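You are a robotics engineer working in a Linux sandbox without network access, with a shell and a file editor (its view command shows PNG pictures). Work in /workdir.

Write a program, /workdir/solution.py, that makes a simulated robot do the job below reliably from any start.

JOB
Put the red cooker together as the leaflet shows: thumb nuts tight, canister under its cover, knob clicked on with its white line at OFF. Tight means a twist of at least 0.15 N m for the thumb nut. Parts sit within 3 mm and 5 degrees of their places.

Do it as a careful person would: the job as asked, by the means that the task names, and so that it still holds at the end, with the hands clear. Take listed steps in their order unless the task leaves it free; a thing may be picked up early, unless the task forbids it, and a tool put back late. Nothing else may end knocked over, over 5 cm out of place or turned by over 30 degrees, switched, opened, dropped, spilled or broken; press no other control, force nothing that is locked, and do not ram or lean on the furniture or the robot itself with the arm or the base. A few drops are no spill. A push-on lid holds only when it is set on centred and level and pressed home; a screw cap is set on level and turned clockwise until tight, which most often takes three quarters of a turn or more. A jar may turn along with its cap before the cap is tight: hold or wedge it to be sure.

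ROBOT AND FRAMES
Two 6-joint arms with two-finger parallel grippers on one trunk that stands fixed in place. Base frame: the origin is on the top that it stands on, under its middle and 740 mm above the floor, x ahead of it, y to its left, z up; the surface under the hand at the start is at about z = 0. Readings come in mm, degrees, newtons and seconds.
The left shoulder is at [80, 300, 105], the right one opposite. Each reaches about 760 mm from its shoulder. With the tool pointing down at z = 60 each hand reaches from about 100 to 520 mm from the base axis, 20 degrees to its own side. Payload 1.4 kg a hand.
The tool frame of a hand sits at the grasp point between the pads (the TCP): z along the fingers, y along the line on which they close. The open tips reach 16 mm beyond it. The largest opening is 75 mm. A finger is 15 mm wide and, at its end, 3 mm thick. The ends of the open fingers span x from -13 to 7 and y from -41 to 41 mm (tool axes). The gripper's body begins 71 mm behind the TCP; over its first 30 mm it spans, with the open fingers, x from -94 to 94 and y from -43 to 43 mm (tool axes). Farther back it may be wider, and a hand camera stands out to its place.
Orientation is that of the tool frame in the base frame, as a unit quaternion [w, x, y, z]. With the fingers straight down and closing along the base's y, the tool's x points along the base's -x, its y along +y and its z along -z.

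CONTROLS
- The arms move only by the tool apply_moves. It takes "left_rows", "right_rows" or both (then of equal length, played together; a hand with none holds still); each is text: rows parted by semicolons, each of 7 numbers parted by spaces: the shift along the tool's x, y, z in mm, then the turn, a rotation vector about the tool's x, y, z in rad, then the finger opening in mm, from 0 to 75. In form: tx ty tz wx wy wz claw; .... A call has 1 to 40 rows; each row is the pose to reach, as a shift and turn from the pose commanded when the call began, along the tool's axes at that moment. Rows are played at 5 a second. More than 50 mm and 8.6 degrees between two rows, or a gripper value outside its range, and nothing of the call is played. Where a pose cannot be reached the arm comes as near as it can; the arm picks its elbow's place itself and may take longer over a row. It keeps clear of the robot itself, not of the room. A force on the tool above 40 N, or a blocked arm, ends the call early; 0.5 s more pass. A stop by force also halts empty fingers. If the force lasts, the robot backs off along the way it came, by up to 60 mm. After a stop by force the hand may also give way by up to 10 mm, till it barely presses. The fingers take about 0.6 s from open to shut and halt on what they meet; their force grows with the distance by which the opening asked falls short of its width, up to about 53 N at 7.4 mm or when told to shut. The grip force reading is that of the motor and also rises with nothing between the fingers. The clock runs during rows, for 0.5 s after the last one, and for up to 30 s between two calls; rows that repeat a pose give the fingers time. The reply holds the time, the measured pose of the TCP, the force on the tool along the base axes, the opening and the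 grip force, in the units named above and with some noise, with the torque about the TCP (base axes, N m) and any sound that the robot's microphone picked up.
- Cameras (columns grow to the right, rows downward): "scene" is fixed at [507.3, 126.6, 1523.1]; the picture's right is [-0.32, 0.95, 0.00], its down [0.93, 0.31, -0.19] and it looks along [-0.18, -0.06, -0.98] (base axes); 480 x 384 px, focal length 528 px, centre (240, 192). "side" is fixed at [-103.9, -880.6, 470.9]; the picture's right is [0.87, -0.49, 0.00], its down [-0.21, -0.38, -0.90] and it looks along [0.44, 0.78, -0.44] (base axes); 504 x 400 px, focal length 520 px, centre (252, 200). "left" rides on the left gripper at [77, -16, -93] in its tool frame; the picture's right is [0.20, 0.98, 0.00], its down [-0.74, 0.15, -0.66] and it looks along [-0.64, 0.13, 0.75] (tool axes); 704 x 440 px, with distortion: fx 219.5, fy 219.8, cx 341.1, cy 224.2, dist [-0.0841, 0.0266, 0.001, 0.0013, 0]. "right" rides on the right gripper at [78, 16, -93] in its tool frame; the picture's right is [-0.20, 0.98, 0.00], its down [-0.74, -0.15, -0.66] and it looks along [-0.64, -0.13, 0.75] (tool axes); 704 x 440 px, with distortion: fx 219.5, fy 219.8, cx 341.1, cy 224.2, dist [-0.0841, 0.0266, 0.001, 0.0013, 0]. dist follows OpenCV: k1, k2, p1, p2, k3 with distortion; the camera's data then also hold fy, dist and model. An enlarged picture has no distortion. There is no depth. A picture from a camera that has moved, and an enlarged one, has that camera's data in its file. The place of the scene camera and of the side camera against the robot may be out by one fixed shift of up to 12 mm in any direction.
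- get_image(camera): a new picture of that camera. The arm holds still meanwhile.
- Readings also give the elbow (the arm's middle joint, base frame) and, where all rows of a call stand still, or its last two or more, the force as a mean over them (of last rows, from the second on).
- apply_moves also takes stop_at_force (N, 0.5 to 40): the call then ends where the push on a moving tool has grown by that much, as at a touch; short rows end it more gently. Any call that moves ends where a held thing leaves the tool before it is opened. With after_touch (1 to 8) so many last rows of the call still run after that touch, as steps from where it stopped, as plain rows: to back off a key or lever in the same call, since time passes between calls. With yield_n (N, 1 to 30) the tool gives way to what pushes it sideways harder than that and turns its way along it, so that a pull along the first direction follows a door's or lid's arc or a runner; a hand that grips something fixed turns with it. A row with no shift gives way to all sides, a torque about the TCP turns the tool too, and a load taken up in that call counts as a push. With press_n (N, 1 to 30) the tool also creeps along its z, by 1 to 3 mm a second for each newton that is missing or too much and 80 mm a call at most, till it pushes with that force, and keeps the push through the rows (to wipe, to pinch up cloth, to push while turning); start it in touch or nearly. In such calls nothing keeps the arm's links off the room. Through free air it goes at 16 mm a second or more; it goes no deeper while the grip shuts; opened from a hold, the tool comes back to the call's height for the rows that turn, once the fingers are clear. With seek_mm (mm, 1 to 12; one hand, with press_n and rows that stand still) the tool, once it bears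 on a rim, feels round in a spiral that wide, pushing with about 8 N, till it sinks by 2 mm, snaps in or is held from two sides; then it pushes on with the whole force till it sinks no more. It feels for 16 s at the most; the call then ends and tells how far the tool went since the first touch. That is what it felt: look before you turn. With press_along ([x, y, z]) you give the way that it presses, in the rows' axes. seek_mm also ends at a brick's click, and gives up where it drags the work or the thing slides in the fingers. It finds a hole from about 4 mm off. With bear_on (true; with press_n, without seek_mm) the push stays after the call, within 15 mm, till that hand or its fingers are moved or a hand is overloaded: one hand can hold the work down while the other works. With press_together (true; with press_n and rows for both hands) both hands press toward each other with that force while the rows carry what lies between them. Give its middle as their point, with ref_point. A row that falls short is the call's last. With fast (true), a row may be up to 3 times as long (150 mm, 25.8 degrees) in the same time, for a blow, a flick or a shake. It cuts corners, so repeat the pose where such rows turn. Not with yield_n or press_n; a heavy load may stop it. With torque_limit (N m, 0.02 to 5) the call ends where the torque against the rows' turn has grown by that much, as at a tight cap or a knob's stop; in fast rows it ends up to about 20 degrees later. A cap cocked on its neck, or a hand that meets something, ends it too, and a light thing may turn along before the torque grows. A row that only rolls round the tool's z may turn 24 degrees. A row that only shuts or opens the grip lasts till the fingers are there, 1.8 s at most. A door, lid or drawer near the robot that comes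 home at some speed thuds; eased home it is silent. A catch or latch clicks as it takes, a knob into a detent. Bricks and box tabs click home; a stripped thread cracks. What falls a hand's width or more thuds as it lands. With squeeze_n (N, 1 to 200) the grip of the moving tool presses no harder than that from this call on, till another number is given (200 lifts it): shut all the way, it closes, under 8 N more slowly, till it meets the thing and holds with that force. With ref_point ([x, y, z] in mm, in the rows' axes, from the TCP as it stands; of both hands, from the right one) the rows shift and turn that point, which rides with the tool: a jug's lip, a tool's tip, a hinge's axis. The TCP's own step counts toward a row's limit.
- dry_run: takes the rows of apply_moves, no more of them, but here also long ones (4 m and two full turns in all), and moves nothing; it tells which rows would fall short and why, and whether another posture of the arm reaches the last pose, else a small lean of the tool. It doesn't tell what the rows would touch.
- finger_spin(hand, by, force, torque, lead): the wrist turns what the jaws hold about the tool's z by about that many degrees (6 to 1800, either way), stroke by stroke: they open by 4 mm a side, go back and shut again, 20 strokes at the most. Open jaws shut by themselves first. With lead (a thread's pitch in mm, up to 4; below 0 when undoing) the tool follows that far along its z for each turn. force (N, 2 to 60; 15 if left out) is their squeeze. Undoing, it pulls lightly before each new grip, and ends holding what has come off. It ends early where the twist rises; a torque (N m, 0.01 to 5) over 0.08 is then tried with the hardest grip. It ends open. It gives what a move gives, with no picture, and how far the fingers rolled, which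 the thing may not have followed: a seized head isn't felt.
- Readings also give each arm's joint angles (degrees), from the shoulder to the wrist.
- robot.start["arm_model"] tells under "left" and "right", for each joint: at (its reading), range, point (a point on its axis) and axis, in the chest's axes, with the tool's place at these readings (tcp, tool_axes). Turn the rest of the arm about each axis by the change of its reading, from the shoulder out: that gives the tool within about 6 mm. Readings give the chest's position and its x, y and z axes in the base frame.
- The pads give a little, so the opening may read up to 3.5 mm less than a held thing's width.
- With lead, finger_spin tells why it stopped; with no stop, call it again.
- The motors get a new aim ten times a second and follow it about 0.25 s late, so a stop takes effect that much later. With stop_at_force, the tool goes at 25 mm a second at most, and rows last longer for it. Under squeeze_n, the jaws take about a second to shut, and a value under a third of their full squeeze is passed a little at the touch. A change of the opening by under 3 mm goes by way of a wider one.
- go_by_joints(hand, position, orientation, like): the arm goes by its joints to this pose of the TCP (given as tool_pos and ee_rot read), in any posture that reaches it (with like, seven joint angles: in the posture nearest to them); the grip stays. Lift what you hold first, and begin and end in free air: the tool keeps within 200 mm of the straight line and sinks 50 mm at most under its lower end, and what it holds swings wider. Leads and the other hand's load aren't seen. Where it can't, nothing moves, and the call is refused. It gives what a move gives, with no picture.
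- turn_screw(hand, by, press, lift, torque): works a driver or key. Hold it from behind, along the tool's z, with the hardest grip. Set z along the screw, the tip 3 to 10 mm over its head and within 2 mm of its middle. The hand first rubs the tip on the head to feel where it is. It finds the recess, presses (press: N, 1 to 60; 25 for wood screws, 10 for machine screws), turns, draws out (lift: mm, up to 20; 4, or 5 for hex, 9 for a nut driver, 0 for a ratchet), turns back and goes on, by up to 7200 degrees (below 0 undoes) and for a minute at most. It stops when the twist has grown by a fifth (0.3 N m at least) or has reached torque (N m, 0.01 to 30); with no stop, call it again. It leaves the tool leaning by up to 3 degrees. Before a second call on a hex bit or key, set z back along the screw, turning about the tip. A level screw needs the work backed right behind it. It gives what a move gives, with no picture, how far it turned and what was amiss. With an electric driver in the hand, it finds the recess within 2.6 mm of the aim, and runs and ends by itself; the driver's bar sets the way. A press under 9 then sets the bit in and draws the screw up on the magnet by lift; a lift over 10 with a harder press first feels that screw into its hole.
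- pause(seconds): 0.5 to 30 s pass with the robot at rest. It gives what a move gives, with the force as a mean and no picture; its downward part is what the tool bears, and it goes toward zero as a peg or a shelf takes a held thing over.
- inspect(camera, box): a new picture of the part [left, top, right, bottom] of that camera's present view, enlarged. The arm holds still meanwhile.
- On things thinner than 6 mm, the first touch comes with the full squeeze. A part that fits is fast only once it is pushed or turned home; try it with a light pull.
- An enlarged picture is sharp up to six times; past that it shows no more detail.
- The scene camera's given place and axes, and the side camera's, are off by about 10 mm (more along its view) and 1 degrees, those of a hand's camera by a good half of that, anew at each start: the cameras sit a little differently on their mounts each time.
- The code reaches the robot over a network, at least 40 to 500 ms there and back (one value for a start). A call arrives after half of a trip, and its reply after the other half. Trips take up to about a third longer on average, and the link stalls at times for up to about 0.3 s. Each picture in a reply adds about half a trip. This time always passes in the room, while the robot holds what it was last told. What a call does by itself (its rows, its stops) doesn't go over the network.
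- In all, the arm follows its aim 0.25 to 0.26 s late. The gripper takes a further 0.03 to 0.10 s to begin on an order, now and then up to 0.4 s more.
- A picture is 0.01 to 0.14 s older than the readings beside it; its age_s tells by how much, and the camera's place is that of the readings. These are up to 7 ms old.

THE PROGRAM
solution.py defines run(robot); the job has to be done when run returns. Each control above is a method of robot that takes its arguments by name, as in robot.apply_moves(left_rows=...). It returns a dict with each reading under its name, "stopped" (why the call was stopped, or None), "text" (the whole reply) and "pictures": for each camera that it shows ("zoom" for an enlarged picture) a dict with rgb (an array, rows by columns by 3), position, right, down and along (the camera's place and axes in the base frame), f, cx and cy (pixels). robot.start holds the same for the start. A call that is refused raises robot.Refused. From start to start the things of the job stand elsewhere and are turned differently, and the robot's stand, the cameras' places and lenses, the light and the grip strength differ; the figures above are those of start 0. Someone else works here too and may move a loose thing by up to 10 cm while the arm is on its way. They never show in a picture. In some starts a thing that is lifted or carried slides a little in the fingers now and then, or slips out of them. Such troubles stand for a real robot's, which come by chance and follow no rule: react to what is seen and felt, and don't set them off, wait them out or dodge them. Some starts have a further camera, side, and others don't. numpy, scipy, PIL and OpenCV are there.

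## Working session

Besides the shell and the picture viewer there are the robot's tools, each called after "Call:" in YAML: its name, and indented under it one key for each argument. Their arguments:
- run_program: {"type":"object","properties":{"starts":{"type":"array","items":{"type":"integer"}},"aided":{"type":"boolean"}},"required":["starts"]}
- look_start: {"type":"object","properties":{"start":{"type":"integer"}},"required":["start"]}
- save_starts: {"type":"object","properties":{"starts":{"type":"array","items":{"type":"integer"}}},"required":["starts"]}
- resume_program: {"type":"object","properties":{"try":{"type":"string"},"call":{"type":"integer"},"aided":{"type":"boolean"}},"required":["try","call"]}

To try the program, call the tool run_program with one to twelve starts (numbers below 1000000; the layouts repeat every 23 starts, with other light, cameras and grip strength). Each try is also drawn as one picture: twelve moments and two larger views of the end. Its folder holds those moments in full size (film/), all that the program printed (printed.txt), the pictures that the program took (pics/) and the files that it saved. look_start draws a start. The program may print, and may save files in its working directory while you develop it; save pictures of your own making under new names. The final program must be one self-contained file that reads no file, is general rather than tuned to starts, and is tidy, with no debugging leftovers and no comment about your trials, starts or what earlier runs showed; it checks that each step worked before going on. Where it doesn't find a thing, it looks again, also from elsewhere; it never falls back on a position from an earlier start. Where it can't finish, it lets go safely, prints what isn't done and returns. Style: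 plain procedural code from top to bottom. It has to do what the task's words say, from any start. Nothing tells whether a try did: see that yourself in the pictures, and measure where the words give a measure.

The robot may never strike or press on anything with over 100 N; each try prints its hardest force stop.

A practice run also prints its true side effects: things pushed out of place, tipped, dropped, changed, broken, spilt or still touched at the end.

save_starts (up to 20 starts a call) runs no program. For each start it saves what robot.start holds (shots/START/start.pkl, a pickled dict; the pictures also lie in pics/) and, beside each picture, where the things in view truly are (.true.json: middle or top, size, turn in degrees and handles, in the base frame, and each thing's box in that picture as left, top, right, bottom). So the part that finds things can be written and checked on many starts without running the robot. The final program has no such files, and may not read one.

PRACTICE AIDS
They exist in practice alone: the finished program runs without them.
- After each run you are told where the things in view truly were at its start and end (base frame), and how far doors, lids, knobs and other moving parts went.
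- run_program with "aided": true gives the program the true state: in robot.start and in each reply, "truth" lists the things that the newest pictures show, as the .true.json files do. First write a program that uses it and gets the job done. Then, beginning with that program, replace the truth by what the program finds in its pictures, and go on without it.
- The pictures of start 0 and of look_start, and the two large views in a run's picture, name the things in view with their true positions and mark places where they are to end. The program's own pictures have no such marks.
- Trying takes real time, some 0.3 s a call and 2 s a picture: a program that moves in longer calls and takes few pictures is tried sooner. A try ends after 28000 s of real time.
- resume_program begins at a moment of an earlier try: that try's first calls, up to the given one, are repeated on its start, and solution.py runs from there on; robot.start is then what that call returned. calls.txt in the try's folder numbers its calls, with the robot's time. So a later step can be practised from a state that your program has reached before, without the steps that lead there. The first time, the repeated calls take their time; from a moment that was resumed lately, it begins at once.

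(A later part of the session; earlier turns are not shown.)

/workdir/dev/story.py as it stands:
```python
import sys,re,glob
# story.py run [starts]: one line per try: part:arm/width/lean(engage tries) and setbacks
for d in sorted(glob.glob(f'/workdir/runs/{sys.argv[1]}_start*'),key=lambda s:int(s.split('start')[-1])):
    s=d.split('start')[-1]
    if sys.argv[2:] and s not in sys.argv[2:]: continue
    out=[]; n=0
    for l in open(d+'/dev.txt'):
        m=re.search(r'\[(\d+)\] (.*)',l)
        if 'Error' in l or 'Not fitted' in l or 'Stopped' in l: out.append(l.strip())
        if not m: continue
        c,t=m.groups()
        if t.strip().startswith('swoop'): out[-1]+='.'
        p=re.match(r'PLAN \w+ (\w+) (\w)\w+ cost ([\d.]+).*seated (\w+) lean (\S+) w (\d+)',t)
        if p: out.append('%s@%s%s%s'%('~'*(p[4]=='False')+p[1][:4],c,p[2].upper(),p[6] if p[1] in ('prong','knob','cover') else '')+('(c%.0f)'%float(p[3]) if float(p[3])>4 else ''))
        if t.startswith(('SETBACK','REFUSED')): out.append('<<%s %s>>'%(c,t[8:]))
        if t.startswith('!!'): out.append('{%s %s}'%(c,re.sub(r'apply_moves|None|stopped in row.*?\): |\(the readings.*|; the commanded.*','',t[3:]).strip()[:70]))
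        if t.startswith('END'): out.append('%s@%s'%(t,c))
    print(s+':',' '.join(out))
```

```bash
cd /workdir && python3 dev/story.py 026 2>&1 | cut -c1-260
```

```text
46: pan@126L <<131 the drip pan is not where it was>> pan@141L. nut@176R... nut@327R. base@504L. ring@539L ring@541L. cap@575L. pron@607R56. pron@646L5. pron@682R56. pron@721L5(c6). pron@756R56. ~knob@790R11 knob@812R11. {841 heard: snap} cani@846R. cove@884R5
47: pan@89L. ~nut@124R nut@148L.. ~nut@257R nut@281L..... base@417L. ring@450L. cap@483L. pron@514L56. pron@548L56. pron@587L5. pron@622L56..... ~knob@701R11 knob@724L11. {753 heard: snap} cani@758L cani@760L cani@762L cani@764L.. <<817 the gas canister does n
48: pan@113L. nut@149R. ~nut@243R(c13) ~nut@266L(c8) nut@287L nut@289L. base@385L. ring@421L. cap@452L. pron@483R56..... pron@570R56. pron@604L5. pron@641R56. pron@675R56. knob@781R11. {812 heard: snap} cani@817R. cove@853R55 cove@855R55. END t=2553 cpu=436@88
51: pan@77L. nut@111R nut@114R. nut@213R nut@215R.. base@339L base@342L. ring@377L. cap@410L. pron@442R56. pron@478R56 pron@480R56. pron@516R56. pron@550R56. ~knob@587R11 ~knob@589R11 knob@613R11...... {708 heard: snap} <<713 no hand can bring the gas canister
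53: pan@108L. nut@141L. <<269 the thumb nut does not sit in its place>> nut@276L ~nut@298R nut@323L...... base@484L. ring@519L. cap@644L <<647 no hand can bring the burner cap to its place>> <<654 no hand can bring the burner cap to its place>> <<658 no hand c
54: pan@88L. nut@125R nut@128R. nut@222R nut@224R. base@334L. ring@366L. cap@397L. pron@426R56. pron@465R56. pron@501R56. pron@534R56. knob@571R11 ~knob@573R11(c5) knob@598R11.. {641 heard: snap} <<646 no hand can bring the gas canister to its place>> ~cani@65
55: pan@88L. nut@124R nut@127R <<132 the thumb nut is not where it was>> nut@143R. {233 the held thing left the tool} <<233 the right arm was held up>> nut@241R <<264 no hand can bring the thumb nut to its place>> <<271 no hand can bring the thumb nut to its p
58: pan@82L.. nut@128R.. ~nut@269R(c11) nut@294L nut@298L. base@395L. ring@430L. cap@461L. pron@493R56. pron@531L5.. pron@576R56............. pron@754L5.. pron@803R56............. pron@987R56.. knob@1033R11. {1060 heard: snap} cani@1065R. cove@1100R55 cove@110
60: pan@110L. nut@146R. nut@253R.......... base@490L. ~ring@527R(c9) ring@550L. cap@581L. pron@609R56. pron@646R56. pron@682L5(c6). pron@716R56. knob@751R35. {779 heard: snap} cani@784R. cove@820R55. END t=2566 cpu=326@849
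63: pan@88L. nut@126R.. <<238 the thumb nut is not where it was>> nut@254L ~nut@301R(c9) nut@328L nut@331L.. base@439L. ring@470L ring@472L. cap@499L. pron@526R56. pron@561L5.. pron@608R56.. pron@660L5(c6). pron@696R56. knob@737R11 knob@739R35. {770 heard: sna
65: pan@92L. ~nut@128R nut@157L...... ~nut@327R nut@351L.. base@461L. ring@493L ring@495L. cap@529L. pron@560R56.... pron@638L56........ pron@757L5. pron@793L5.. pron@842L56. ~knob@878R35(c15) <<881 the control knob is not where it was>> knob@889R35 ~knob@891R
67: pan@82L. nut@117R. ~nut@305R <<310 the thumb nut is not where it was>> ~nut@318R nut@341L.. base@455L. ring@492L. cap@523L. pron@549R56.. pron@597L5. pron@630L56.. pron@676L5. pron@707L56.. knob@756R35. <<792 the control knob does not sit in its place>> kn
```

```bash
cd /workdir && python3 dev/story.py 026 2>&1 | cut -c1-4,250-900
```

```text
46:  cove@884R55. END t=2504 cpu=303@914
47: ster does not lie in the fingers as it should>> cani@839L <<841 the gas canister is not where it was>> cani@849L.. {899 the force on the tool passed its limit at 47 N} <<899 the left arm was held up>> cani@914L cani@916L cani@918L {937 the held thing left the tool} <<937 the left arm was held up>> cani@946L. cove@979L11 {988 the held thing left the tool} <<988 the left arm was held up>> cove@997L11(c4). END t=2675 cpu=347@1027
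48:  cpu=436@883
51: as canister to its place>> ~cani@720R(c8) cani@741L cani@744L... cove@811R55(c4) cove@814R55(c4) <<821 the fingers do not get round the canister cover>> cove@828R55(c5) cove@830R55(c5) {834 the force on the tool passed its limit at 42 N} <<834 the right arm was held up>> cove@842R55(c6). END t=2497 cpu=303@873
53: 8 no hand can bring the burner cap to its place>> <<662 no hand can bring the burner cap to its place>> <<666 no hand can bring the burner cap to its place>> <<670 no hand can bring the burner cap to its place>> <<674 no hand can bring the burner cap to its place>> AssertionError: too many setbacks END t=2203 cpu=285@674
54: >> ~cani@656R(c8) cani@678L. cove@716R55. END t=2058 cpu=262@746
55: ut to its place>> <<275 no hand can bring the thumb nut to its place>> <<279 no hand can bring the thumb nut to its place>> <<283 no hand can bring the thumb nut to its place>> <<287 no hand can bring the thumb nut to its place>> AssertionError: too many setbacks END t=1319 cpu=280@287
58: 55 cove@1102R55. END t=2821 cpu=370@1132
60: 
63:  heard: snap} cani@775R. cove@808R55. END t=2401 cpu=297@839
65:  ~knob@891R35 knob@919R11. {946 heard: snap} cani@951R. cove@996R55 cove@998R55. END t=2602 cpu=333@1031
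67:  place>> knob@799R11 knob@802L35. {829 heard: snap} cani@834R. cove@871R55. END t=2358 cpu=299@900
```

```bash
cd /workdir && cat src/i_plan.py src/h_survey.py
```

```text
# ---------------------------------------------------------------- choosing hands and grips

def wide_gap(kind, T, width):
    """How far the fingers open to get round a part at pose T."""
    return np.minimum(75.0, width + kind.play + (0 if over_cooker(T[:3, 3]) else 9))


def strain(arm, poses, rise):
    """How awkward each tool pose is, together with a straight rise from it. Infinite if out of reach."""
    q = joints_at(arm, np.stack([poses, shift(z=rise) @ poses]))
    spare = leeway(q).min(0) - [0, 0, 6, 0, 0, 2]
    cost = (np.maximum(0, 1 - spare / [10, 10, 30, 10, 10, 20]) ** 2).sum(-1) * 3 + ((q[0, ..., 4] - 90) / 45) ** 2
    for failed in arm.failures:
        cost = cost + 3 * np.exp(-(((poses - failed)[..., :2, :] * [3, 3, 3, 0.03]) ** 2).sum((-1, -2)))
    return np.where((spare.min(-1) > 1.5) & (poses[..., 2, 2] < -0.3), cost + (poses[..., 2, 1] / 0.3) ** 2, np.inf)


def crowding(arm, T, gap, packed):
    """How tight a tool pose is for the arm. Infinite if it would touch anything."""
    hand = hand_balls(arm.side, gap)
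    outer, own = room(arm, joints_at(arm, T), hand, packed, alone=True)
    if outer < -1.5 or own < 0:
        return np.inf
    body = clearance(placed_balls(T, hand[hand[:, 2] < -40]), packed)
    return max(0, 1 - outer / 3) + 2 * max(0, 1 - body / 14) + max(0, 1 - own / 12)


def grip_costs(arm, kind, T, grips, rise, gaps=None, packed=None, sweep=0):
    """For each grip, the cost of holding a part at pose T with it, and the best of the poses that look like T.

    With a sweep, the hand also has to be able to turn the part clockwise by so many of its periods.
    """
    alike = T @ kind.spins
    poses = alike[:, None] @ grips
    costs = strain(arm, poses, rise)
    if packed is not None:
        for spin, grip in zip(*np.nonzero(np.isfinite(costs))):
            costs[spin, grip] += crowding(arm, poses[spin, grip], gaps[grip], packed)
    costs = np.max([np.roll(costs, k, 0) for k in range(sweep + 1)], 0)
    return costs.min(0), alike[costs.argmin(0)]


def lift_of(kind, T):
    """How far a part has to rise straight to come free."""
    return kind.entry + 10 if kind is PRONG or carry(T, kind.corners)[:, 2].max() > 70 else 12


def ground_under(kind, T):
    """The plane of the table or board on which a part lies."""
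    return np.array([[0, 0, 1, 2 - min(carry(T, kind.corners)[:, 2].min(), BOARD)]])


def pick_costs(arm, thing, T, grips, widths):
    kind = thing.kind
    packed = obstacles(without=[thing], extra=hulls_at(kind.shape, T) * (kind is not RING) + [ground_under(kind, T)])
    return grip_costs(arm, kind, T, grips, lift_of(kind, T), wide_gap(kind, T, widths), packed)


def put_costs(arm, thing, T, seated, grips, widths, gone=()):
    """At a seat, the hand must not lean so far that its camera cannot look down on the work."""
    kind = thing.kind
    costs, ends = grip_costs(arm, kind, T, grips, kind.entry + 9 if seated else 12, widths + kind.play,
                             obstacles([thing, *gone], [ground_under(kind, T)]), 3 if seated and kind is NUT else 0)
    return np.where(seated & (grips[:, 2, 0] < -0.6), np.inf, costs), ends


def tipping(kind, costs):
    """For each grip, the least cost of putting a part down with the hand leaning as for a nearby grip, and that grip."""
    tips = abs(LEANS[:, None] - LEANS)
    table = costs.reshape(-1, 1, len(LEANS)) + np.where(tips <= kind.tip, (tips / 12) ** 2, np.inf)
    return table.min(-1).ravel(), (table.argmin(-1) + len(LEANS) * np.arange(len(table))[:, None]).ravel()


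def plan_carry(thing, start, end, seated):
    """The best arm and grip to take a thing from start to end in one go."""
    kind, plans = thing.kind, [Record(cost=np.inf)]
    for arm in cell.arms:
        picks, puts = [grip_costs(arm, kind, T, kind.grips, 0)[0] for T in (start, end)]
        to_pick = np.isfinite(picks + (puts if seated else tipping(kind, puts)[0]))
        to_put = to_pick if seated else np.isfinite(puts + tipping(kind, picks)[0])
        if to_pick.any():
            starts = np.array([start] * len(picks))
            picks[to_pick], starts[to_pick] = pick_costs(arm, thing, start, kind.grips[to_pick], kind.widths[to_pick])
            puts[to_put] = put_costs(arm, thing, end, seated, kind.grips[to_put], kind.widths[to_put])[0]
            puts, leans = (puts, range(len(puts))) if seated else tipping(kind, puts)
            costs = picks + puts + kind.dislike
            k = costs.argmin()
            plans.append(Record(cost=costs[k], thing=thing, arm=arm, start=starts[k], end=end, seated=seated, seat=None,
                                grip=kind.grips[k], width=kind.widths[k], tipped=kind.grips[leans[k]] @ inv(kind.grips[k])))
    return min(plans, key=lambda plan: plan.cost)


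def free_spots(thing, rest):
    """Poses at which a thing can lie in this way on the table or a board, where these were seen to be bare."""
    kind, spots = thing.kind, []
    packed = obstacles(without=[thing])
    reach = np.r_[np.ptp(carry(rest, kind.corners), axis=0)[:2] / 2 + 12, 0]
    patch = np.stack(np.meshgrid(*[np.linspace(-r, r, int(r / 4) + 1) for r in reach]), -1).reshape(-1, 3)
    for x in range(130, 521, 30):
        for y in middle_of(cell.cooker)[1] + np.arange(-510, 511, 30):
            for yaw in range(0, kind.period if tilt_of(rest) < 1 else 360, 45):
                T = shift(x, y) @ turn(2, yaw)
                balls = np.c_[carry(shift(z=12) @ T, patch), np.full(len(patch), 10)]
                if cell.bare[plan_index(balls)].all() and clearance(balls, packed) > 0:
                    spots.append(shift(z=BOARD / 2) @ T @ rest)
    return spots


def plan_relay(thing, goal, rest):
    """The best way to lay a thing on a free spot from where either hand can take it on.

    From upright it goes on to the goal, and from its side to upright.
    """
    kind, grips, widths, upright = thing.kind, thing.kind.grips, thing.kind.widths, tilt_of(rest) < 1
    picks = np.array([pick_costs(arm, thing, thing.T, grips, widths)[0] for arm in cell.arms]) + kind.dislike
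    if upright:
        onward = np.array([put_costs(arm, thing, goal, True, grips, widths)[0] for arm in cell.arms]) + kind.dislike
    else:
        onward = np.where(grips[:, 2, 2] < -0.45, 0, np.inf)
    best, spots, hopes = Record(cost=np.inf), free_spots(thing, rest), []
    for T in spots:
        there = np.array([grip_costs(arm, kind, T, grips, 15)[0] for arm in cell.arms])
        hopes.append((picks + [tipping(kind, c)[0] for c in there]).min() + (there + onward).min()
                     + norm(T[:3, 3] - thing.T[:3, 3]) / 1000)
    for rank, k in enumerate(np.argsort(hopes)[:30]):
        if hopes[k] + 0.1 * rank + 0.3 >= best.cost:
            break
        plan = plan_carry(thing, thing.T, spots[k], False)
        if plan.cost < best.cost:
            plan.cost += (np.array([pick_costs(arm, thing, spots[k], grips, widths)[0] for arm in cell.arms]) + onward).min()
            best = min(best, plan, key=lambda p: p.cost)
    best.cost += 2 if upright else 12
    return best


def plan_prongs(seats):
    """The first move of the cheapest series that fills the sockets. A prong may go from socket to socket."""
    holders = [holder_of(PRONG, seat) for seat in seats] + loose(PRONG)
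    poses = [thing.T if thing else cell.cooker.T @ seats[k] for k, thing in enumerate(holders)]
    things = [thing or make_thing(PRONG, T) for thing, T in zip(holders, poses)]
    picks = [[pick_costs(arm, thing, thing.T, PRONG.grips, PRONG.widths)[0] for arm in cell.arms] for thing in things]
    puts = [[put_costs(arm, thing, thing.T, True, PRONG.grips, PRONG.widths, loose(PRONG))[0] for arm in cell.arms]
            for thing in things[:4]]
    moves = (np.array(picks)[:, None] + puts + PRONG.dislike).min((2, 3)) + 2
    queue, done = [(0.0, [bool(thing) for thing in holders], [])], set()
    best = (sum(queue[0][1][:4]), 0.0, [])
    while queue:
        cost, filled, series = heapq.heappop(queue)
        best = max(best, (sum(filled[:4]), -cost, series))
        if tuple(filled) not in done:
            done.add(tuple(filled))
            for a, b in np.argwhere(np.isfinite(moves)).tolist():
                in_the_way = [k for k in np.flatnonzero(filled) if norm(middle_of(things[k]) - middle_of(things[b])) < 50]
                if filled[a] and not filled[b] and set(in_the_way) <= {a}:
                    after = [(full and k != a) or k == b for k, full in enumerate(filled)]
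                    heapq.heappush(queue, (cost + moves[a, b], after, series + [(a, b)]))
    if not best[2]:
        return Record(cost=np.inf)
    a, b = best[2][0]
    plan = plan_carry(holders[a], poses[a], poses[b], True)
    plan.seat = seats[b]
    return plan


def plan_step(kind, seats):
    """The next move that brings a loose part to an empty seat, or nearer to it. One that is already at a seat goes first."""
    pairs = [(thing, seat) for thing in loose(kind) for seat in seats if not holder_of(kind, seat)]
    begun = [(thing, seat) for thing, seat in pairs if (off_seat(kind, thing.T, seat) < [11, 30, 7]).all()]
    plans = [plan_prongs(seats)] if kind is PRONG and not begun else []
    for thing, seat in [] if plans else begun or pairs:
        end = cell.cooker.T @ seat
        plans.append(plan_carry(thing, shift(z=max(0, (thing.T - end)[2, 3])) @ end if begun else thing.T, end, True))
        plans[-1].seat = seat
    for rest, worth in zip(kind.rests, (3, 20)):
        if not begun and min(plan.cost for plan in plans) > (20 if kind is PRONG else worth):
            plans.append(plan_relay(pairs[0][0], cell.cooker.T @ pairs[0][1], rest))
    return min(plans, key=lambda plan: plan.cost)


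# ---------------------------------------------------------------- finding the parts

PITCH = 3.0
PLAN = np.stack(np.meshgrid(np.arange(10, 760, PITCH), np.arange(-750, 900, PITCH), 12, indexing='ij'), -1)[:, :, 0]
PARTS = [PAN, COVER, CANISTER, RING, NUT, CAP, PRONG, KNOB, BASE]
MAKING_WAY = [[np.array([bearing, 20, 40, 80, 90, 0.0]) for bearing in pair] for pair in ((50, -45), (-20, 50))]


def plan_index(points):
    index = ((points[:, :2] - PLAN[0, 0, :2]) / PITCH).round().astype(int)
    return tuple(np.clip(index, 0, np.array(PLAN.shape[:2]) - 1).T)


def blurred(layer, mm):
    return cv2.GaussianBlur(layer.astype(np.float32), (0, 0), mm / PITCH)


def table_colour(rgb):
    grey = rgb[np.ptp(rgb, axis=-1) < 0.25 * rgb.max(-1)]
    return np.percentile(grey, 60, axis=0) + 1 if len(grey) else np.full(3, 170.0)


def plan_view(view):
    """The picture laid onto the table's plan, in shares of the table's colour, and where the plan is in plain sight."""
    seen = carry(inv(view.T), PLAN)
    pixels = project(view, seen)
    rgb = cv2.remap(view.rgb, pixels.astype(np.float32), None, cv2.INTER_LINEAR, borderMode=cv2.BORDER_REPLICATE)
    shown = (pixels > 0).all(-1) & (pixels < view.size).all(-1) & (norm(seen) < 2 * view.T[2, 3])
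    shown[shown] = ~hidden(view.screens, seen[shown], np.zeros(3))
    if cell.cooker:
        shown &= abs(PLAN[..., 1] - cell.middle) < 620
        shown[shown] = ~hidden(merge(leaflet(), footings()).hulls, PLAN[shown] - [0, 0, 8], view.T[:3, 3])
    return rgb / table_colour(rgb[shown]), shown


def painted(rgb, paint):
    """How surely each pixel has this paint, from 0 to 1."""
    r, g, b = np.moveaxis(rgb + 0.02, -1, 0)
    brightest, darkest = np.max([r, g, b], 0), np.min([r, g, b], 0)
    grey = darkest / brightest - 0.7
    excess = {'red': np.minimum(r - g, 2 * (r - 2 * g + b)) / r - 0.08,
              'brass': np.minimum(g - b, 2 * (2 * g - r - b)) / g - 0.1,
              'blue': (b - r) / b - 0.18,
              'black': np.minimum(0.85 - brightest, 2 * grey) * 0.6,
              'steel': np.minimum(brightest - 0.5, grey)}[paint]
    return np.clip(excess / 0.15, 0, 1).astype(np.float32)


def clues(rgb, shown, kind):
    """Points of the plan where a patch has a part's paint and size, the likeliest first."""
    layer = painted(rgb, kind.paint)
    if kind.paint == 'steel':
        light = rgb.mean(-1)
        layer = np.minimum(10 * abs(blurred(light, 2) - blurred(light, 5)), 1) * cv2.erode(layer, np.ones((3, 3)))
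    if kind.radius < 50:
        stripes = [cv2.morphologyEx(cv2.dilate(layer, np.ones(thick)), cv2.MORPH_OPEN, np.ones(long))
                   for thick, long in (((1, 3), (35, 1)), ((3, 1), (1, 35)))]
        patches = cv2.morphologyEx(layer, cv2.MORPH_OPEN, cv2.getStructuringElement(cv2.MORPH_ELLIPSE, (27, 27)))
        layer = np.maximum(layer - np.maximum(patches, 0.8 * np.max(stripes, 0)), 0)
    heat = blurred(layer * shown, (0.28 if kind is PRONG else 0.45) * kind.radius)
    peaks = (heat >= cv2.dilate(heat, np.ones((9, 9)))) & (heat > 0.06)
    return PLAN[peaks][np.argsort(-heat[peaks])]


def paint_share(view, kind, T):
    outline = cv2.convexHull(project(view, carry(inv(view.T) @ T, kind.corners)).astype(np.int32))
    inside = cv2.fillConvexPoly(np.zeros(view.rgb.shape[:2], np.uint8), outline, 1) > 0
    return painted(view.rgb[inside] / table_colour(view.rgb[~inside]), kind.paint).sum() / max(inside.sum(), 1)


def identify(arm, kind, clue):
    """Fit a part in each way it can lie to an enlarged picture of the clue. Gives score and pose of the best proven."""
    eye = eye_of(arm)[:3, 3]

    def on_ray(point, z):
        return eye + (point - eye) * (z - eye[2]) / (point[2] - eye[2])

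    ground = FLOOR if over_cooker(on_ray(clue, 75)) else 0 if kind is COOKER else BOARD / 2
    view = snap(arm, clue[None], 1.3 * kind.radius + 15)
    reach, found = 0.3 * kind.radius + 9, []
    for rest in kind.rests:
        m = moved(showing(kind, rest), rest)
        start = shift(*on_ray(clue, ground + m.points[:, 2].mean())[:2], ground)
        yaws = np.arange(0, kind.period if tilt_of(rest) < 1 else 360, 15 if kind.radius < 35 else 7.5)
        lean = 8 if kind.radius < 35 else 1.5
        fit = sight(view, m, [start @ turn(2, a) for a in yaws], reach, stiffness((reach, reach, reach / 3), (lean, lean, 10)), keep=6)
        T = shift(*on_ray(fit.T[:3, 3], np.clip(fit.T[2, 3], ground - 4, ground + 8))) @ turn(2, yaw_of(fit.T)) @ rest
        if kind is PAN:
            T = T @ inv(fit.T) @ by_holes(view, fit.T)
        screened = hidden(view.screens, carry(inv(view.T) @ T, kind.shape.points), np.zeros(3)).mean()
        if screened < 0.5 and paint_share(view, kind, T) > 0.25:
            score = fit.score - 0.05 * (tilt_of(rest) > 1) - 0.12 * (screened > 0.25 and kind.radius < 50)
            found.append(((score - kind.proof) * fit.length, score, T))
    return max(found, key=lambda f: f[0], default=(0.0, 0.0, EYE))[1:]


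def missing(kind):
    return kind.count - sum(thing.kind is kind for thing in cell.things)


def search(arm, kinds, on_cooker=False):
    """Look over all that a camera shows for the things that are missing, and note where the table is bare."""
    view = snap(arm, carry(eye_of(arm), [[-170, -110, 100], [170, 110, 100]]))
    rgb, shown = plan_view(view)
    light = blurred(rgb.mean(-1), 4)
    cell.bare |= shown & (np.hypot(*np.gradient(light)) < 0.01) & (painted(rgb, 'steel') > 0.5) & (light > 0.75)

    def strike_off(thing):
        outline = wrapped(placed_balls(thing.T, np.c_[thing.kind.corners, np.full(len(thing.kind.corners), 5)]))
        shown[shown] = ~hidden(outline.hulls, PLAN[shown] - [0, 0, 6], view.T[:3, 3])

    for thing in cell.things:
        if not (on_cooker and (thing.kind is COOKER or thing.kind is PAN and thing.place is not None)):
            strike_off(thing)
    for kind in filter(missing, kinds):
        for clue in clues(rgb, shown, kind)[:3 if kind.radius > 50 else 7 + missing(kind)]:
            if missing(kind) and shown[plan_index(clue[None])][0]:
                score, T = identify(arm, kind, clue)
                if score > kind.proof and all(norm(middle_of(t) - carry(T, kind.middle)) > 20 for t in cell.things):
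                    cell.things.append(make_thing(kind, T))
                    strike_off(cell.things[-1])


def find_cooker():
    for bearing in 0, 40, -20:
        for arm in cell.arms:
            park(arm, [bearing])
        search(None, [COOKER])
        if cell.things:
            cell.cooker, cell.middle = cell.things[0], middle_of(cell.things[0])[1]
            cell.foot = np.clip(carry(cell.cooker.T, COOKER.corners)[:, 0].max() + 15, 500, 530)
            return
    raise Setback('the cooker is not to be seen')


def follow_cooker():
    """See with the scene camera whether the cooker has been moved."""
    view, m = snap(None, carry(cell.cooker.T, COOKER.corners), 60), assembly()
    trust = stiffness((100, 100, 1), (0.5, 0.5, 10))
    still = sight(view, m, [cell.cooker.T], 3, trust, keep=1)
    gone = sight(view, m, [cell.cooker.T @ turn(2, a) for a in range(-20, 21, 2)], 110, trust)
    if gone.score > still.score + 0.1:
        set_cooker(gone.T)


def survey(kinds, closely=True):
    """Find the missing parts of these kinds: with the scene camera while the arms make way in turn, then with the hands'."""
    for arm in cell.arms:
        park(arm)
    follow_cooker()
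    search(None, kinds)
    if mounted():
        search(None, kinds, on_cooker=True)
    for postures in MAKING_WAY:
        if any(map(missing, kinds)):
            for arm, q in sorted(zip(cell.arms, postures), key=lambda pair: pair[1][0]):
                if min(room(arm, q, bulk(arm), obstacles())) > 20:
                    travel(arm, q, 40)
            search(None, kinds)
    for arm in cell.arms:
        for q in [np.array([bearing, *bend, 90, 0.0]) for bend in ((-25, 95, 82), (15, 45, 82)) for bearing in (-60, 0, 60)]:
            if closely and not all(map(loose, kinds)) and min(room(arm, q, bulk(arm), obstacles(), alone=True)) > 20:
                park(other(arm))
                travel(arm, q, 40)
                search(arm, kinds, on_cooker=True)
```

```bash
cd /workdir && cat src/c_parts.py src/d_arm.py src/e_room.py
```

```text
# ---------------------------------------------------------------- the parts

BOARD = 8.0
DECK = 60.0
FLOOR = DECK + 3
STUDS = [(62, 62), (-62, -62)]
BAY = shift(158.8, 30.7)
SPINDLE = shift(159, -93)
ROUND = 15
LEANS = np.arange(-65, 71, 5)


def peg(r, z0, z1, tip_r, taper):
    return merge(cone(r, z0, r, z1 - taper, 1, (0,)), cone(r, z1 - taper, tip_r, z1, 1, (1,)))


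def pegs_shape():
    return merge(peg(8.9, 62, 81.8, 6.5, 4.8), *[moved(peg(3, 62, 72.4, 2, 3.1), shift(*xy)) for xy in STUDS])


def cooker_shape():
    yoke = [prism(rect(x0, x1, -66.7, -61.8), 11, z, 2)
            for x0, x1, z in ((-27.6, -17.7, 43.5), (-17.7, 17.7, 23.3), (17.7, 27.6, 43.5))]
    bay = merge(walls(-46.8, 46.8, -90.7, 90.7, 3.5, 11, 71.7, 3), prism(rect(-19.8, 19.8, 79.2, 87.2), 11, 37.8, 2), *yoke)
    valve = merge(rounded(-47.1, 46.6, -30, 32.9, 8, 72.6, 5.2, 3), peg(3, 72.6, 82.8, 1.8, 2.8),
                  loop([(-30, -5.1), (-23, 0), (-30, 5.1)], 72.8, 1))
    return merge(rounded(-111.5, 112, -122.6, 122.6, 8, 62, 5.2, 3), walls(-111, 111, -111, 111, 3.1, 62, 67.7, 3),
                 pegs_shape(), moved(bay, BAY), moved(valve, SPINDLE))


def pan_shape():
    outer = rect(58.4, 97.6, -6.6, 6.6)
    socket = merge(solid(outer, 3, 17), loop(outer, 17, 1.2, 1), loop(rect(60.8, 95.2, -4.2, 4.2), 17, 1.2, -1))
    return merge(walls(-105, 105, -105, 105, 2, 0, 22, 3), solid(rect(-105, 105, -105, 105), 0, 3), circle(11.4, 3, 1.5),
                 *[moved(circle(4.3, 3, 1.2), shift(*xy)) for xy in STUDS],
                 *[moved(socket, turn(2, a)) for a in (0, 90, 180, 270)])


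def nut_shape():
    return merge(cone(13, 7, 13, 18, 1), cone(8, 0, 8, 7, 1), circle(3.25, 18, 0.7), circle(3.25, 0, 0.7))


def base_shape():
    return merge(cone(22.1, 0, 22.1, 9, 1.5), cone(28, 9, 28, 18, 1.5), cone(18, 18, 18, 23.5, 1.5),
                 cone(18, 23.5, 16.5, 25, 1.5, (1,)), circle(9.5, 25, 1.2), circle(9.5, 0, 1.2))


def ring_shape():
    return merge(cone(29, 0, 29, 14, 1.5), circle(18.55, 14, 1.5), circle(18.55, 0, 1.5))


def cap_shape():
    return merge(cone(17.5, 0, 17.5, 8.5, 1.5), cone(29, 8.5, 29, 16, 1.5))


def prong_shape():
    outline = np.array([(-3.7, 2.1), (-1.9, 0.3), (25.9, 0.3), (27.7, 2.1), (27.7, 45.9), (21.9, 51.7), (-27.7, 51.7),
                        (-27.7, 44.2), (-3.7, 31.2)])
    pieces = [solid([*piece, (-3.7, 51.7)], -2.95, 2.95) for piece in (outline[:6], outline[6:])]
    return moved(merge(cage(outline, -2.95, 2.95, 1.2), *pieces), turn(0, 90))


def knob_shape():
    return merge(cone(19, 0, 16, 11.2, 1.2), rounded(-17.9, 17.9, -5.8, 5.8, 9.2, 26.2, 2.5, 1),
                 loop(rect(-17, -3, -1.5, 1.5), 26.4, 0.6, 1))


def canister_shape():
    return moved(merge(cone(25, -45.7, 25, 70.4, 2), cone(25, 70.4, 24, 77.5, 2, ()), circle(25, 37.9, 2), circle(25, 54.4, 2),
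                       cone(25, -48.5, 25, -45.7, 2, ()), cone(18.2, -58.5, 25, -48.5, 2, ()),
                       cone(15.2, -69.4, 15.2, -58.5, 1.5, (0,)), cone(2, -77.5, 2, -69.4, 1)), turn(0, -90))


def cover_shape():
    return merge(prism(rect(-47, 47, -91, 91), 6, 8.4, 3), solid(rect(-42, 42, -86, 86), 0, 6),
                 rounded(-5.8, 5.8, -27.8, 27.8, 7.4, 26, 3, 1.2))


def all_round(T, step):
    return [turn(2, a) @ T for a in range(0, 360, step)]


def both_ways(*poses):
    return [T @ turn(2, a) for T in poses for a in (0, 180)]


def grip_at(pinch, lean):
    """The tool's pose with the pads' middle at the pinch, closing along its y, the tips equally low at any lean."""
    T = turn(1, 180 - lean) @ shift(1, 0, -9.5)
    lowest = carry(T, [[6.1, 0, 15.2], [0.5, 0, 16], [-5.1, 0, 15.2]])[:, 2].min()
    return pinch @ shift(z=-6.5 - lowest) @ T


def kind(name, shape, paint, period, count=1, lies=(), proof=0.47, guide=None, play=0.0, entry=0.0, peek=0.0, slop=(2.4, 2.4),
         proud=0.0, tip=0, pinches=()):
    """What is known of a part. Turned about its z by the period it looks the same. It also lies rolled about its x.

    It counts as found if the share proof of its edges shows. The guide is the part that centres it. It is lined up
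    at the height peek over its seat and engages at the height entry, from as far off as the slop (along its x
    and y). Until it is screwed or pressed home, it stands proud by so much. The fingers open by play to let go
    of it, and with up to tip degrees of lean it then rights itself. Its pinches come in groups, each with its width
    there, the best first.
    """
    middle = (shape.points.min(0) + shape.points.max(0)) / 2
    corners = shape.points[ConvexHull(shape.points).vertices]
    rests = [turn(0, roll) @ shift(*-middle) for roll in (0, *lies)]
    grips = [(grip_at(pinch, lean), width, ((lean - 8) / 22) ** 2 + rank ** 1.5)
             for rank, (width, group) in enumerate(pinches) for pinch in group for lean in LEANS]
    return Record(name=name, shape=shape, paint=paint, period=period, count=count, proof=proof, guide=guide, play=play,
                  entry=entry, peek=peek or entry + 12, slop=slop, proud=proud, tip=tip, middle=middle, corners=corners,
                  radius=norm(corners - middle).max(), rests=[shift(z=-carry(T, corners)[:, 2].min()) @ T for T in rests],
                  spins=np.array(all_round(EYE, period)), grips=np.array([g[0] for g in grips]),
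                  widths=np.array([g[1] for g in grips]), dislike=np.array([g[2] for g in grips]))


def from_aside(height, rolls, out=0.0):
    """Pinches along a part's x, for when it lies rolled about that axis."""
    return both_ways(*[shift(z=height) @ turn(0, -roll) @ shift(z=out) @ ACROSS for roll in rolls])


ACROSS = turn(2, 90)
COOKER = kind('cooker', cooker_shape(), 'red', 360, proof=0.3)
PAN = kind('drip pan', pan_shape(), 'black', 180, guide=COOKER, play=12, entry=13, peek=16,
           pinches=[(2, both_ways(*[turn(2, a) @ shift(x, 104, 14.5) for a in (0, 90) for x in (-26, 26)]))])
NUT = kind('thumb nut', nut_shape(), 'brass', ROUND, count=2, lies=(90, 180, 54), proof=0.44, guide=COOKER, play=14,
           entry=9.5, tip=25, slop=(1.2, 1.2), proud=6.3,
           pinches=[(26, [shift(z=13)]), (26, [shift(z=12.5) @ turn(1, roll) for roll in (90, -90)])])
BASE = kind('burner base', base_shape(), 'steel', ROUND, guide=COOKER, play=12, entry=19, pinches=[(56, [shift(z=13.5)])])
RING = kind('flame ring', ring_shape(), 'brass', ROUND, guide=BASE, play=12, entry=7,
            pinches=[(58, [shift(z=10.5)]), (12, both_ways(shift(0, 23, 10.5)))])
CAP = kind('burner cap', cap_shape(), 'black', ROUND, guide=RING, play=12, entry=9, pinches=[(58, [shift(z=14.5)])])
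PRONG = kind('pot prong', prong_shape(), 'black', 360, count=4, lies=(90, -90), proof=0.58, guide=PAN, play=7, entry=14,
             slop=(3, 1.5), pinches=[(56, from_aside(42, (0,))), (56, from_aside(46, (0,))),
                                     (5.9, both_ways(shift(11, 0, 38), shift(-8, 0, 43))), (56, from_aside(45, (90, -90), 5))])
KNOB = kind('control knob', knob_shape(), 'black', 360, lies=(110, -110, 180), proof=0.52, guide=COOKER, play=14,
            entry=10, tip=40, slop=(1.2, 1.2), proud=5,
            pinches=[(11.6, both_ways(shift(z=20))), (35.8, from_aside(20, (0,))), (35.8, from_aside(17, (90, -90)))])
CANISTER = kind('gas canister', canister_shape(), 'blue', 360, guide=COOKER, play=6, entry=25, peek=67,
                pinches=[(50, both_ways(*[shift(0, y, 2) @ ACROSS for y in ys])) for ys in ([8], [-20, 36])])
COVER = kind('canister cover', cover_shape(), 'red', 180, guide=COOKER, play=14, entry=6, slop=(2, 2),
             pinches=[(55.6, [shift(z=18)]), (11.6, [shift(z=18) @ ACROSS])])

# The steps of the leaflet: each part with its seats in the cooker's frame.
STEPS = [(PAN, [shift(z=DECK)]),
         (NUT, [shift(*xy, FLOOR) for xy in STUDS]),
         (BASE, [shift(z=FLOOR)]),
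         (RING, [shift(z=FLOOR + 18)]),
         (CAP, [shift(z=FLOOR + 23.5)]),
         (PRONG, all_round(shift(66, 0, FLOOR), 90)),
         (KNOB, [SPINDLE @ shift(z=72.8)]),
         (CANISTER, [BAY @ shift(0, -0.5, 41)]),
         (COVER, [BAY @ shift(z=66)])]


# ---------------------------------------------------------------- the arms' kinematics and bulk

LOWEST = np.array([-148.0, -88, 14, -88, 2, -118])
HIGHEST = np.array([148.0, 118, 175, 88, 178, 118])
READY = np.array([0.0, 25, 73, 82, 90, 0])  # about here the tool's position reads truest


def links(side, q):
    """The frames of the shoulder, the elbow, the forearm's end, the wrist and the tool. Side is 1 (left) or -1."""
    shoulder = shift(60, 300 * side, 105) @ turn(2, -side * q[0]) @ shift(20) @ turn(1, q[1])
    elbow = shoulder @ shift(z=264) @ turn(1, q[2])
    forearm = elbow @ shift(-60, 0, 245) @ turn(1, q[3])
    wrist = forearm @ shift(z=73.3) @ turn(0, -side * (q[4] - 90))
    return shoulder, elbow, forearm, wrist, wrist @ turn(2, -side * q[5]) @ shift(44, 0, 167)


def joints_for(side, T):
    """The joint angles for one tool pose or a stack of them. Beyond reach the elbow's angle leaves its range."""
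    x, y, z = np.moveaxis(T[..., :3, 3] - T[..., :3, :3] @ [44, 0, 167] - [60, 300 * side, 105], -1, 0)
    bearing = np.arctan2(y, x)
    cos, sin = np.cos(bearing)[..., None], np.sin(bearing)[..., None]
    out, across = cos * T[..., 0, :3] + sin * T[..., 1, :3], cos * T[..., 1, :3] - sin * T[..., 0, :3]
    pitch = np.arctan2(out[..., 2], T[..., 2, 2]) % (2 * np.pi)
    r, h = np.hypot(x, y) - 20 - 73.3 * np.sin(pitch), z - 73.3 * np.cos(pitch)
    stretch = (r * r + h * h - 264 ** 2 - 252.24 ** 2) / (2 * 264 * 252.24)
    bend = np.arccos(np.clip(stretch, -1, 1))
    lift = np.arctan2(r, h) - np.arctan2(252.24 * np.sin(bend), 264 + 252.24 * np.cos(bend))
    elbow = bend + np.arctan2(60, 245) - np.maximum(stretch - 1, 0)
    return np.degrees(np.stack([-side * bearing, lift, elbow, pitch - lift - elbow,
                                np.pi / 2 + side * np.arcsin(np.clip(across[..., 2], -1, 1)),
                                -side * np.arctan2(across[..., 0], across[..., 1])], -1))


def leeway(q):
    """How far each joint stays from the ends of its range."""
    return np.minimum(q - LOWEST, HIGHEST - q)


def folded(bearing):
    return np.array([bearing, -55, 138, 25, 90, 0.0])


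def finger_edges(gap):
    corners = [((6.1, 0, 15.4), (6.5, 0, -12)), ((6.1, 0, 15.4), (-5.1, 0, 15.3)), ((-5.1, 0, 15.3), (-21, 0, -4.9)),
               ((6.5, 2.95, 15.4), (6.8, 7.7, -11.8)), ((6.8, 7.7, -11.8), (7.1, 19.4, -40))]
    return merge(*[line(*(np.array(pair) + [0, gap / 2, 0]) * [1, s, 1], 0.8) for pair in corners for s in (1, -1)])


def finger_hulls(gap):
    """The fingers and the gripper's body, a little oversize, as things that hide others."""
    tip = np.array([[x, y, z] for z, back, thick in ((17, -7, 4), (-13, -29, 9)) for x in (back, 8) for y in (-1, thick)])
    root = np.array([[x, y, z] for z, back, thick in ((-11, -27, 9), (-60, -90, 31)) for x in (back, 8) for y in (-1, thick)])
    return merge(*[hull((piece + [0, gap / 2, 0]) * [1, s, 1]) for piece in (tip, root) for s in (1, -1)],
                 solid(rect(-110, 12, -gap / 2 - 34, gap / 2 + 34), -100, -55))


def beads(a, b, count):
    """Balls (x, y, z, radius) in a row."""
    return np.linspace(a, b, count)


# The robot keeps its hands, taken as wide open, out of these balls round the arms' feet.
GUARDED = np.concatenate([beads([60, y - 74, 27, 50], [60, y + 74, 27, 50], 5) for y in (300, -300)])


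def hand_balls(side, gap):
    finger = np.r_[beads([4.3, 1.6, 13.5, 2.5], [2, 4, -12, 5], 6), beads([0, 6, -23, 7], [-4, 12, -50, 13], 3),
                   beads([-3.6, 1.6, 13.5, 2.5], [-32, 6, -28, 7], 9), beads([-44, 9, -38, 10], [-95, 11, -56, 13], 5),
                   beads([-5, 13, -63, 15], [-65, 13, -63, 15], 3)]
    finger[:, 1] += gap / 2
    body = [[x, y, -82, 24] for x in (-15, -44, -73) for y in (-22, 22)]
    return np.r_[finger, finger * [1, -1, 1, 1], body, beads([-44, 0, -110, 38], [-44, 0, -190, 38], 3),
                 beads([10, -5 * side, -116, 16], [82, -16 * side, -99, 25], 3)]


def placed_balls(T, balls):
    return np.c_[carry(T, balls[:, :3]), balls[:, 3]]


def arm_balls(side, q, hand):
    """Balls that cover the foot and the upper arm, the forearm, and the hand."""
    shoulder, elbow, forearm, _, tool = links(side, q)
    return (np.r_[beads([60, 300 * side, 20, 42], [60, 300 * side, 60, 42], 2),
                  placed_balls(shoulder, np.r_[[[4, 0, 0, 62]], beads([0, 0, 40, 37], [0, 0, 264, 37], 7)])],
            np.r_[placed_balls(elbow, beads([-50, 0, 0, 45], [-60, 0, 245, 40], 6)),
                  placed_balls(forearm, np.array([[-68.0, 0, 66, 48]]))],
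            placed_balls(tool, hand))


def wrapped(balls):
    """A convex hull round some balls."""
    out = unit(np.delete(np.indices((3, 3, 3)).reshape(3, -1).T - 1.0, 13, 0))
    return model(hulls=[np.c_[out, -(out @ balls[:, :3].T + balls[:, 3]).max(1)]])


def bundle(hulls):
    """Convex hulls packed for clearance."""
    return np.concatenate(hulls), np.cumsum([0] + [len(h) for h in hulls[:-1]])


def clearance(balls, packed):
    planes, firsts = packed
    return (np.maximum.reduceat(planes[:, :3] @ balls[:, :3].T + planes[:, 3:], firsts) - balls[:, 3]).min()


def separation(a, b):
    return (norm(a[:, None, :3] - b[:, :3]) - a[:, 3:] - b[:, 3]).min()


# ---------------------------------------------------------------- what is known of the room

cell = Record()


class Setback(Exception):
    """A step did not work out and has to be taken again."""


def make_arm(name, side):
    """The true joint angles differ from the read ones by the offsets, and the whole hand is off by the drift.

    For the readings to come out as wanted, the motors have to aim beyond them by the sag.
    """
    zero = np.zeros(6)
    return Record(name=name, side=side, offsets=zero, drift=np.zeros(3), read=zero, want=zero, sag=zero, aim=zero,
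                  in_step=False, gap=75.0, held=None, width=0.0, grip=EYE, steady_grip=EYE, first_grip=EYE,
                  open_hand=hand_balls(side, 75), parked=folded(-45), failures=[], given_mount=EYE, seen_mount=EYE, mount=EYE)


def make_thing(kind, T):
    """Once a thing is mounted, its place holds its pose in the cooker's frame."""
    return Record(kind=kind, T=T, place=None)


def other(arm):
    return cell.arms[arm is cell.arms[0]]


def pose_at(arm, q):
    """The tool's true pose when the joints read q."""
    return shift(*arm.drift) @ links(arm.side, q + arm.offsets)[-1]


def joints_at(arm, T):
    return joints_for(arm.side, shift(*-arm.drift) @ T) - arm.offsets


def tool(arm):
    return pose_at(arm, arm.read)


def body_at(arm, q, hand):
    foot, forearm, balls = arm_balls(arm.side, q + arm.offsets, hand)
    return foot, forearm + [*arm.drift, 0], balls + [*arm.drift, 0]


def middle_of(thing):
    return carry(thing.T, thing.kind.middle)


def on_edge(kind, T):
    """Whether this is a prong that stands upright."""
    return kind is PRONG and tilt_of(T) < 38


def forget(thing):
    cell.things = [t for t in cell.things if t is not thing or t.place is not None]


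def hulls_at(m, T, swell=0.0):
    return [planes @ inv(T) - [0, 0, 0, swell] for planes in m.hulls]


def leaflet():
    """The space behind the cooker where the leaflet leans."""
    return hull([[x, cell.middle + y, z] for y in (-235, 235) for x, z in ((cell.foot, 0), (900, 0), (cell.foot + 200, 275), (900, 275))])


def footings():
    """The foot of the robot's pole and the foot plates of its arms."""
    return merge(cone(56, 0, 56, 65, 9), *[solid(rect(20, 100, y - 104, y + 104), 0, 8) for y in (300, -300)])


def fence():
    """The table, the robot's footings and pole, the leaflet, and the walls behind and to the left."""
    pole = merge(cone(40, 0, 40, 130, 9), moved(cone(30, 0, 80, 800, 9), shift(z=110) @ turn(1, -20)))
    hulls = [np.array([[0, 0, 1, 3.0]])] + footings().hulls + pole.hulls
    if cell.cooker:
        spots = np.array([middle_of(thing) for thing in cell.things])
        back, left = max(725, spots[:, 0].max() + 60), max(cell.middle + 580, spots[:, 1].max() + 60)
        hulls += leaflet().hulls + [np.array([[-1, 0, 0, back]]), np.array([[0, -1, 0, left]])]
    return hulls


def obstacles(without=(), extra=()):
    """All that a hand must keep off. Loose things are given the further berth."""
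    hulls = fence() + cell.fixtures + list(extra)
    for thing in cell.things:
        if not any(thing is t for t in (*without, *[arm.held for arm in cell.arms])):
            exact = thing.kind is COOKER or thing.place is not None
            hulls += hulls_at(thing.kind.shape, thing.T, 0 if exact else cell.berth)
    return bundle(hulls)


def room(arm, q, hand, packed, alone=False):
    """The least distance from the arm to the obstacles, and to the robot itself. Alone, the other arm is parked."""
    foot, forearm, balls = body_at(arm, q, hand)
    moving, mate = np.r_[forearm, balls], other(arm)
    mate_balls = np.concatenate(body_at(mate, mate.parked if alone else mate.read, mate.open_hand[::2]))
    read_foot, _, read_hand = arm_balls(arm.side, q, arm.open_hand)
    return (clearance(np.r_[foot[-2:], moving], packed),
            min(separation(foot, balls) + 8, separation(read_foot, read_hand) + 6, separation(GUARDED, read_hand),
                separation(moving, mate_balls) - 20))


def bulk(arm):
    """Balls that cover the hand and what it holds."""
    hand = hand_balls(arm.side, max(arm.gap, cell.reply[arm.name + '_finger_gap']))
    if arm.held is None:
        return hand
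    points = arm.held.kind.shape.points
    points = carry(arm.grip, points[::len(points) // 70 + 1])
    return np.r_[hand, np.c_[points, np.full(len(points), 2.0)]]
```

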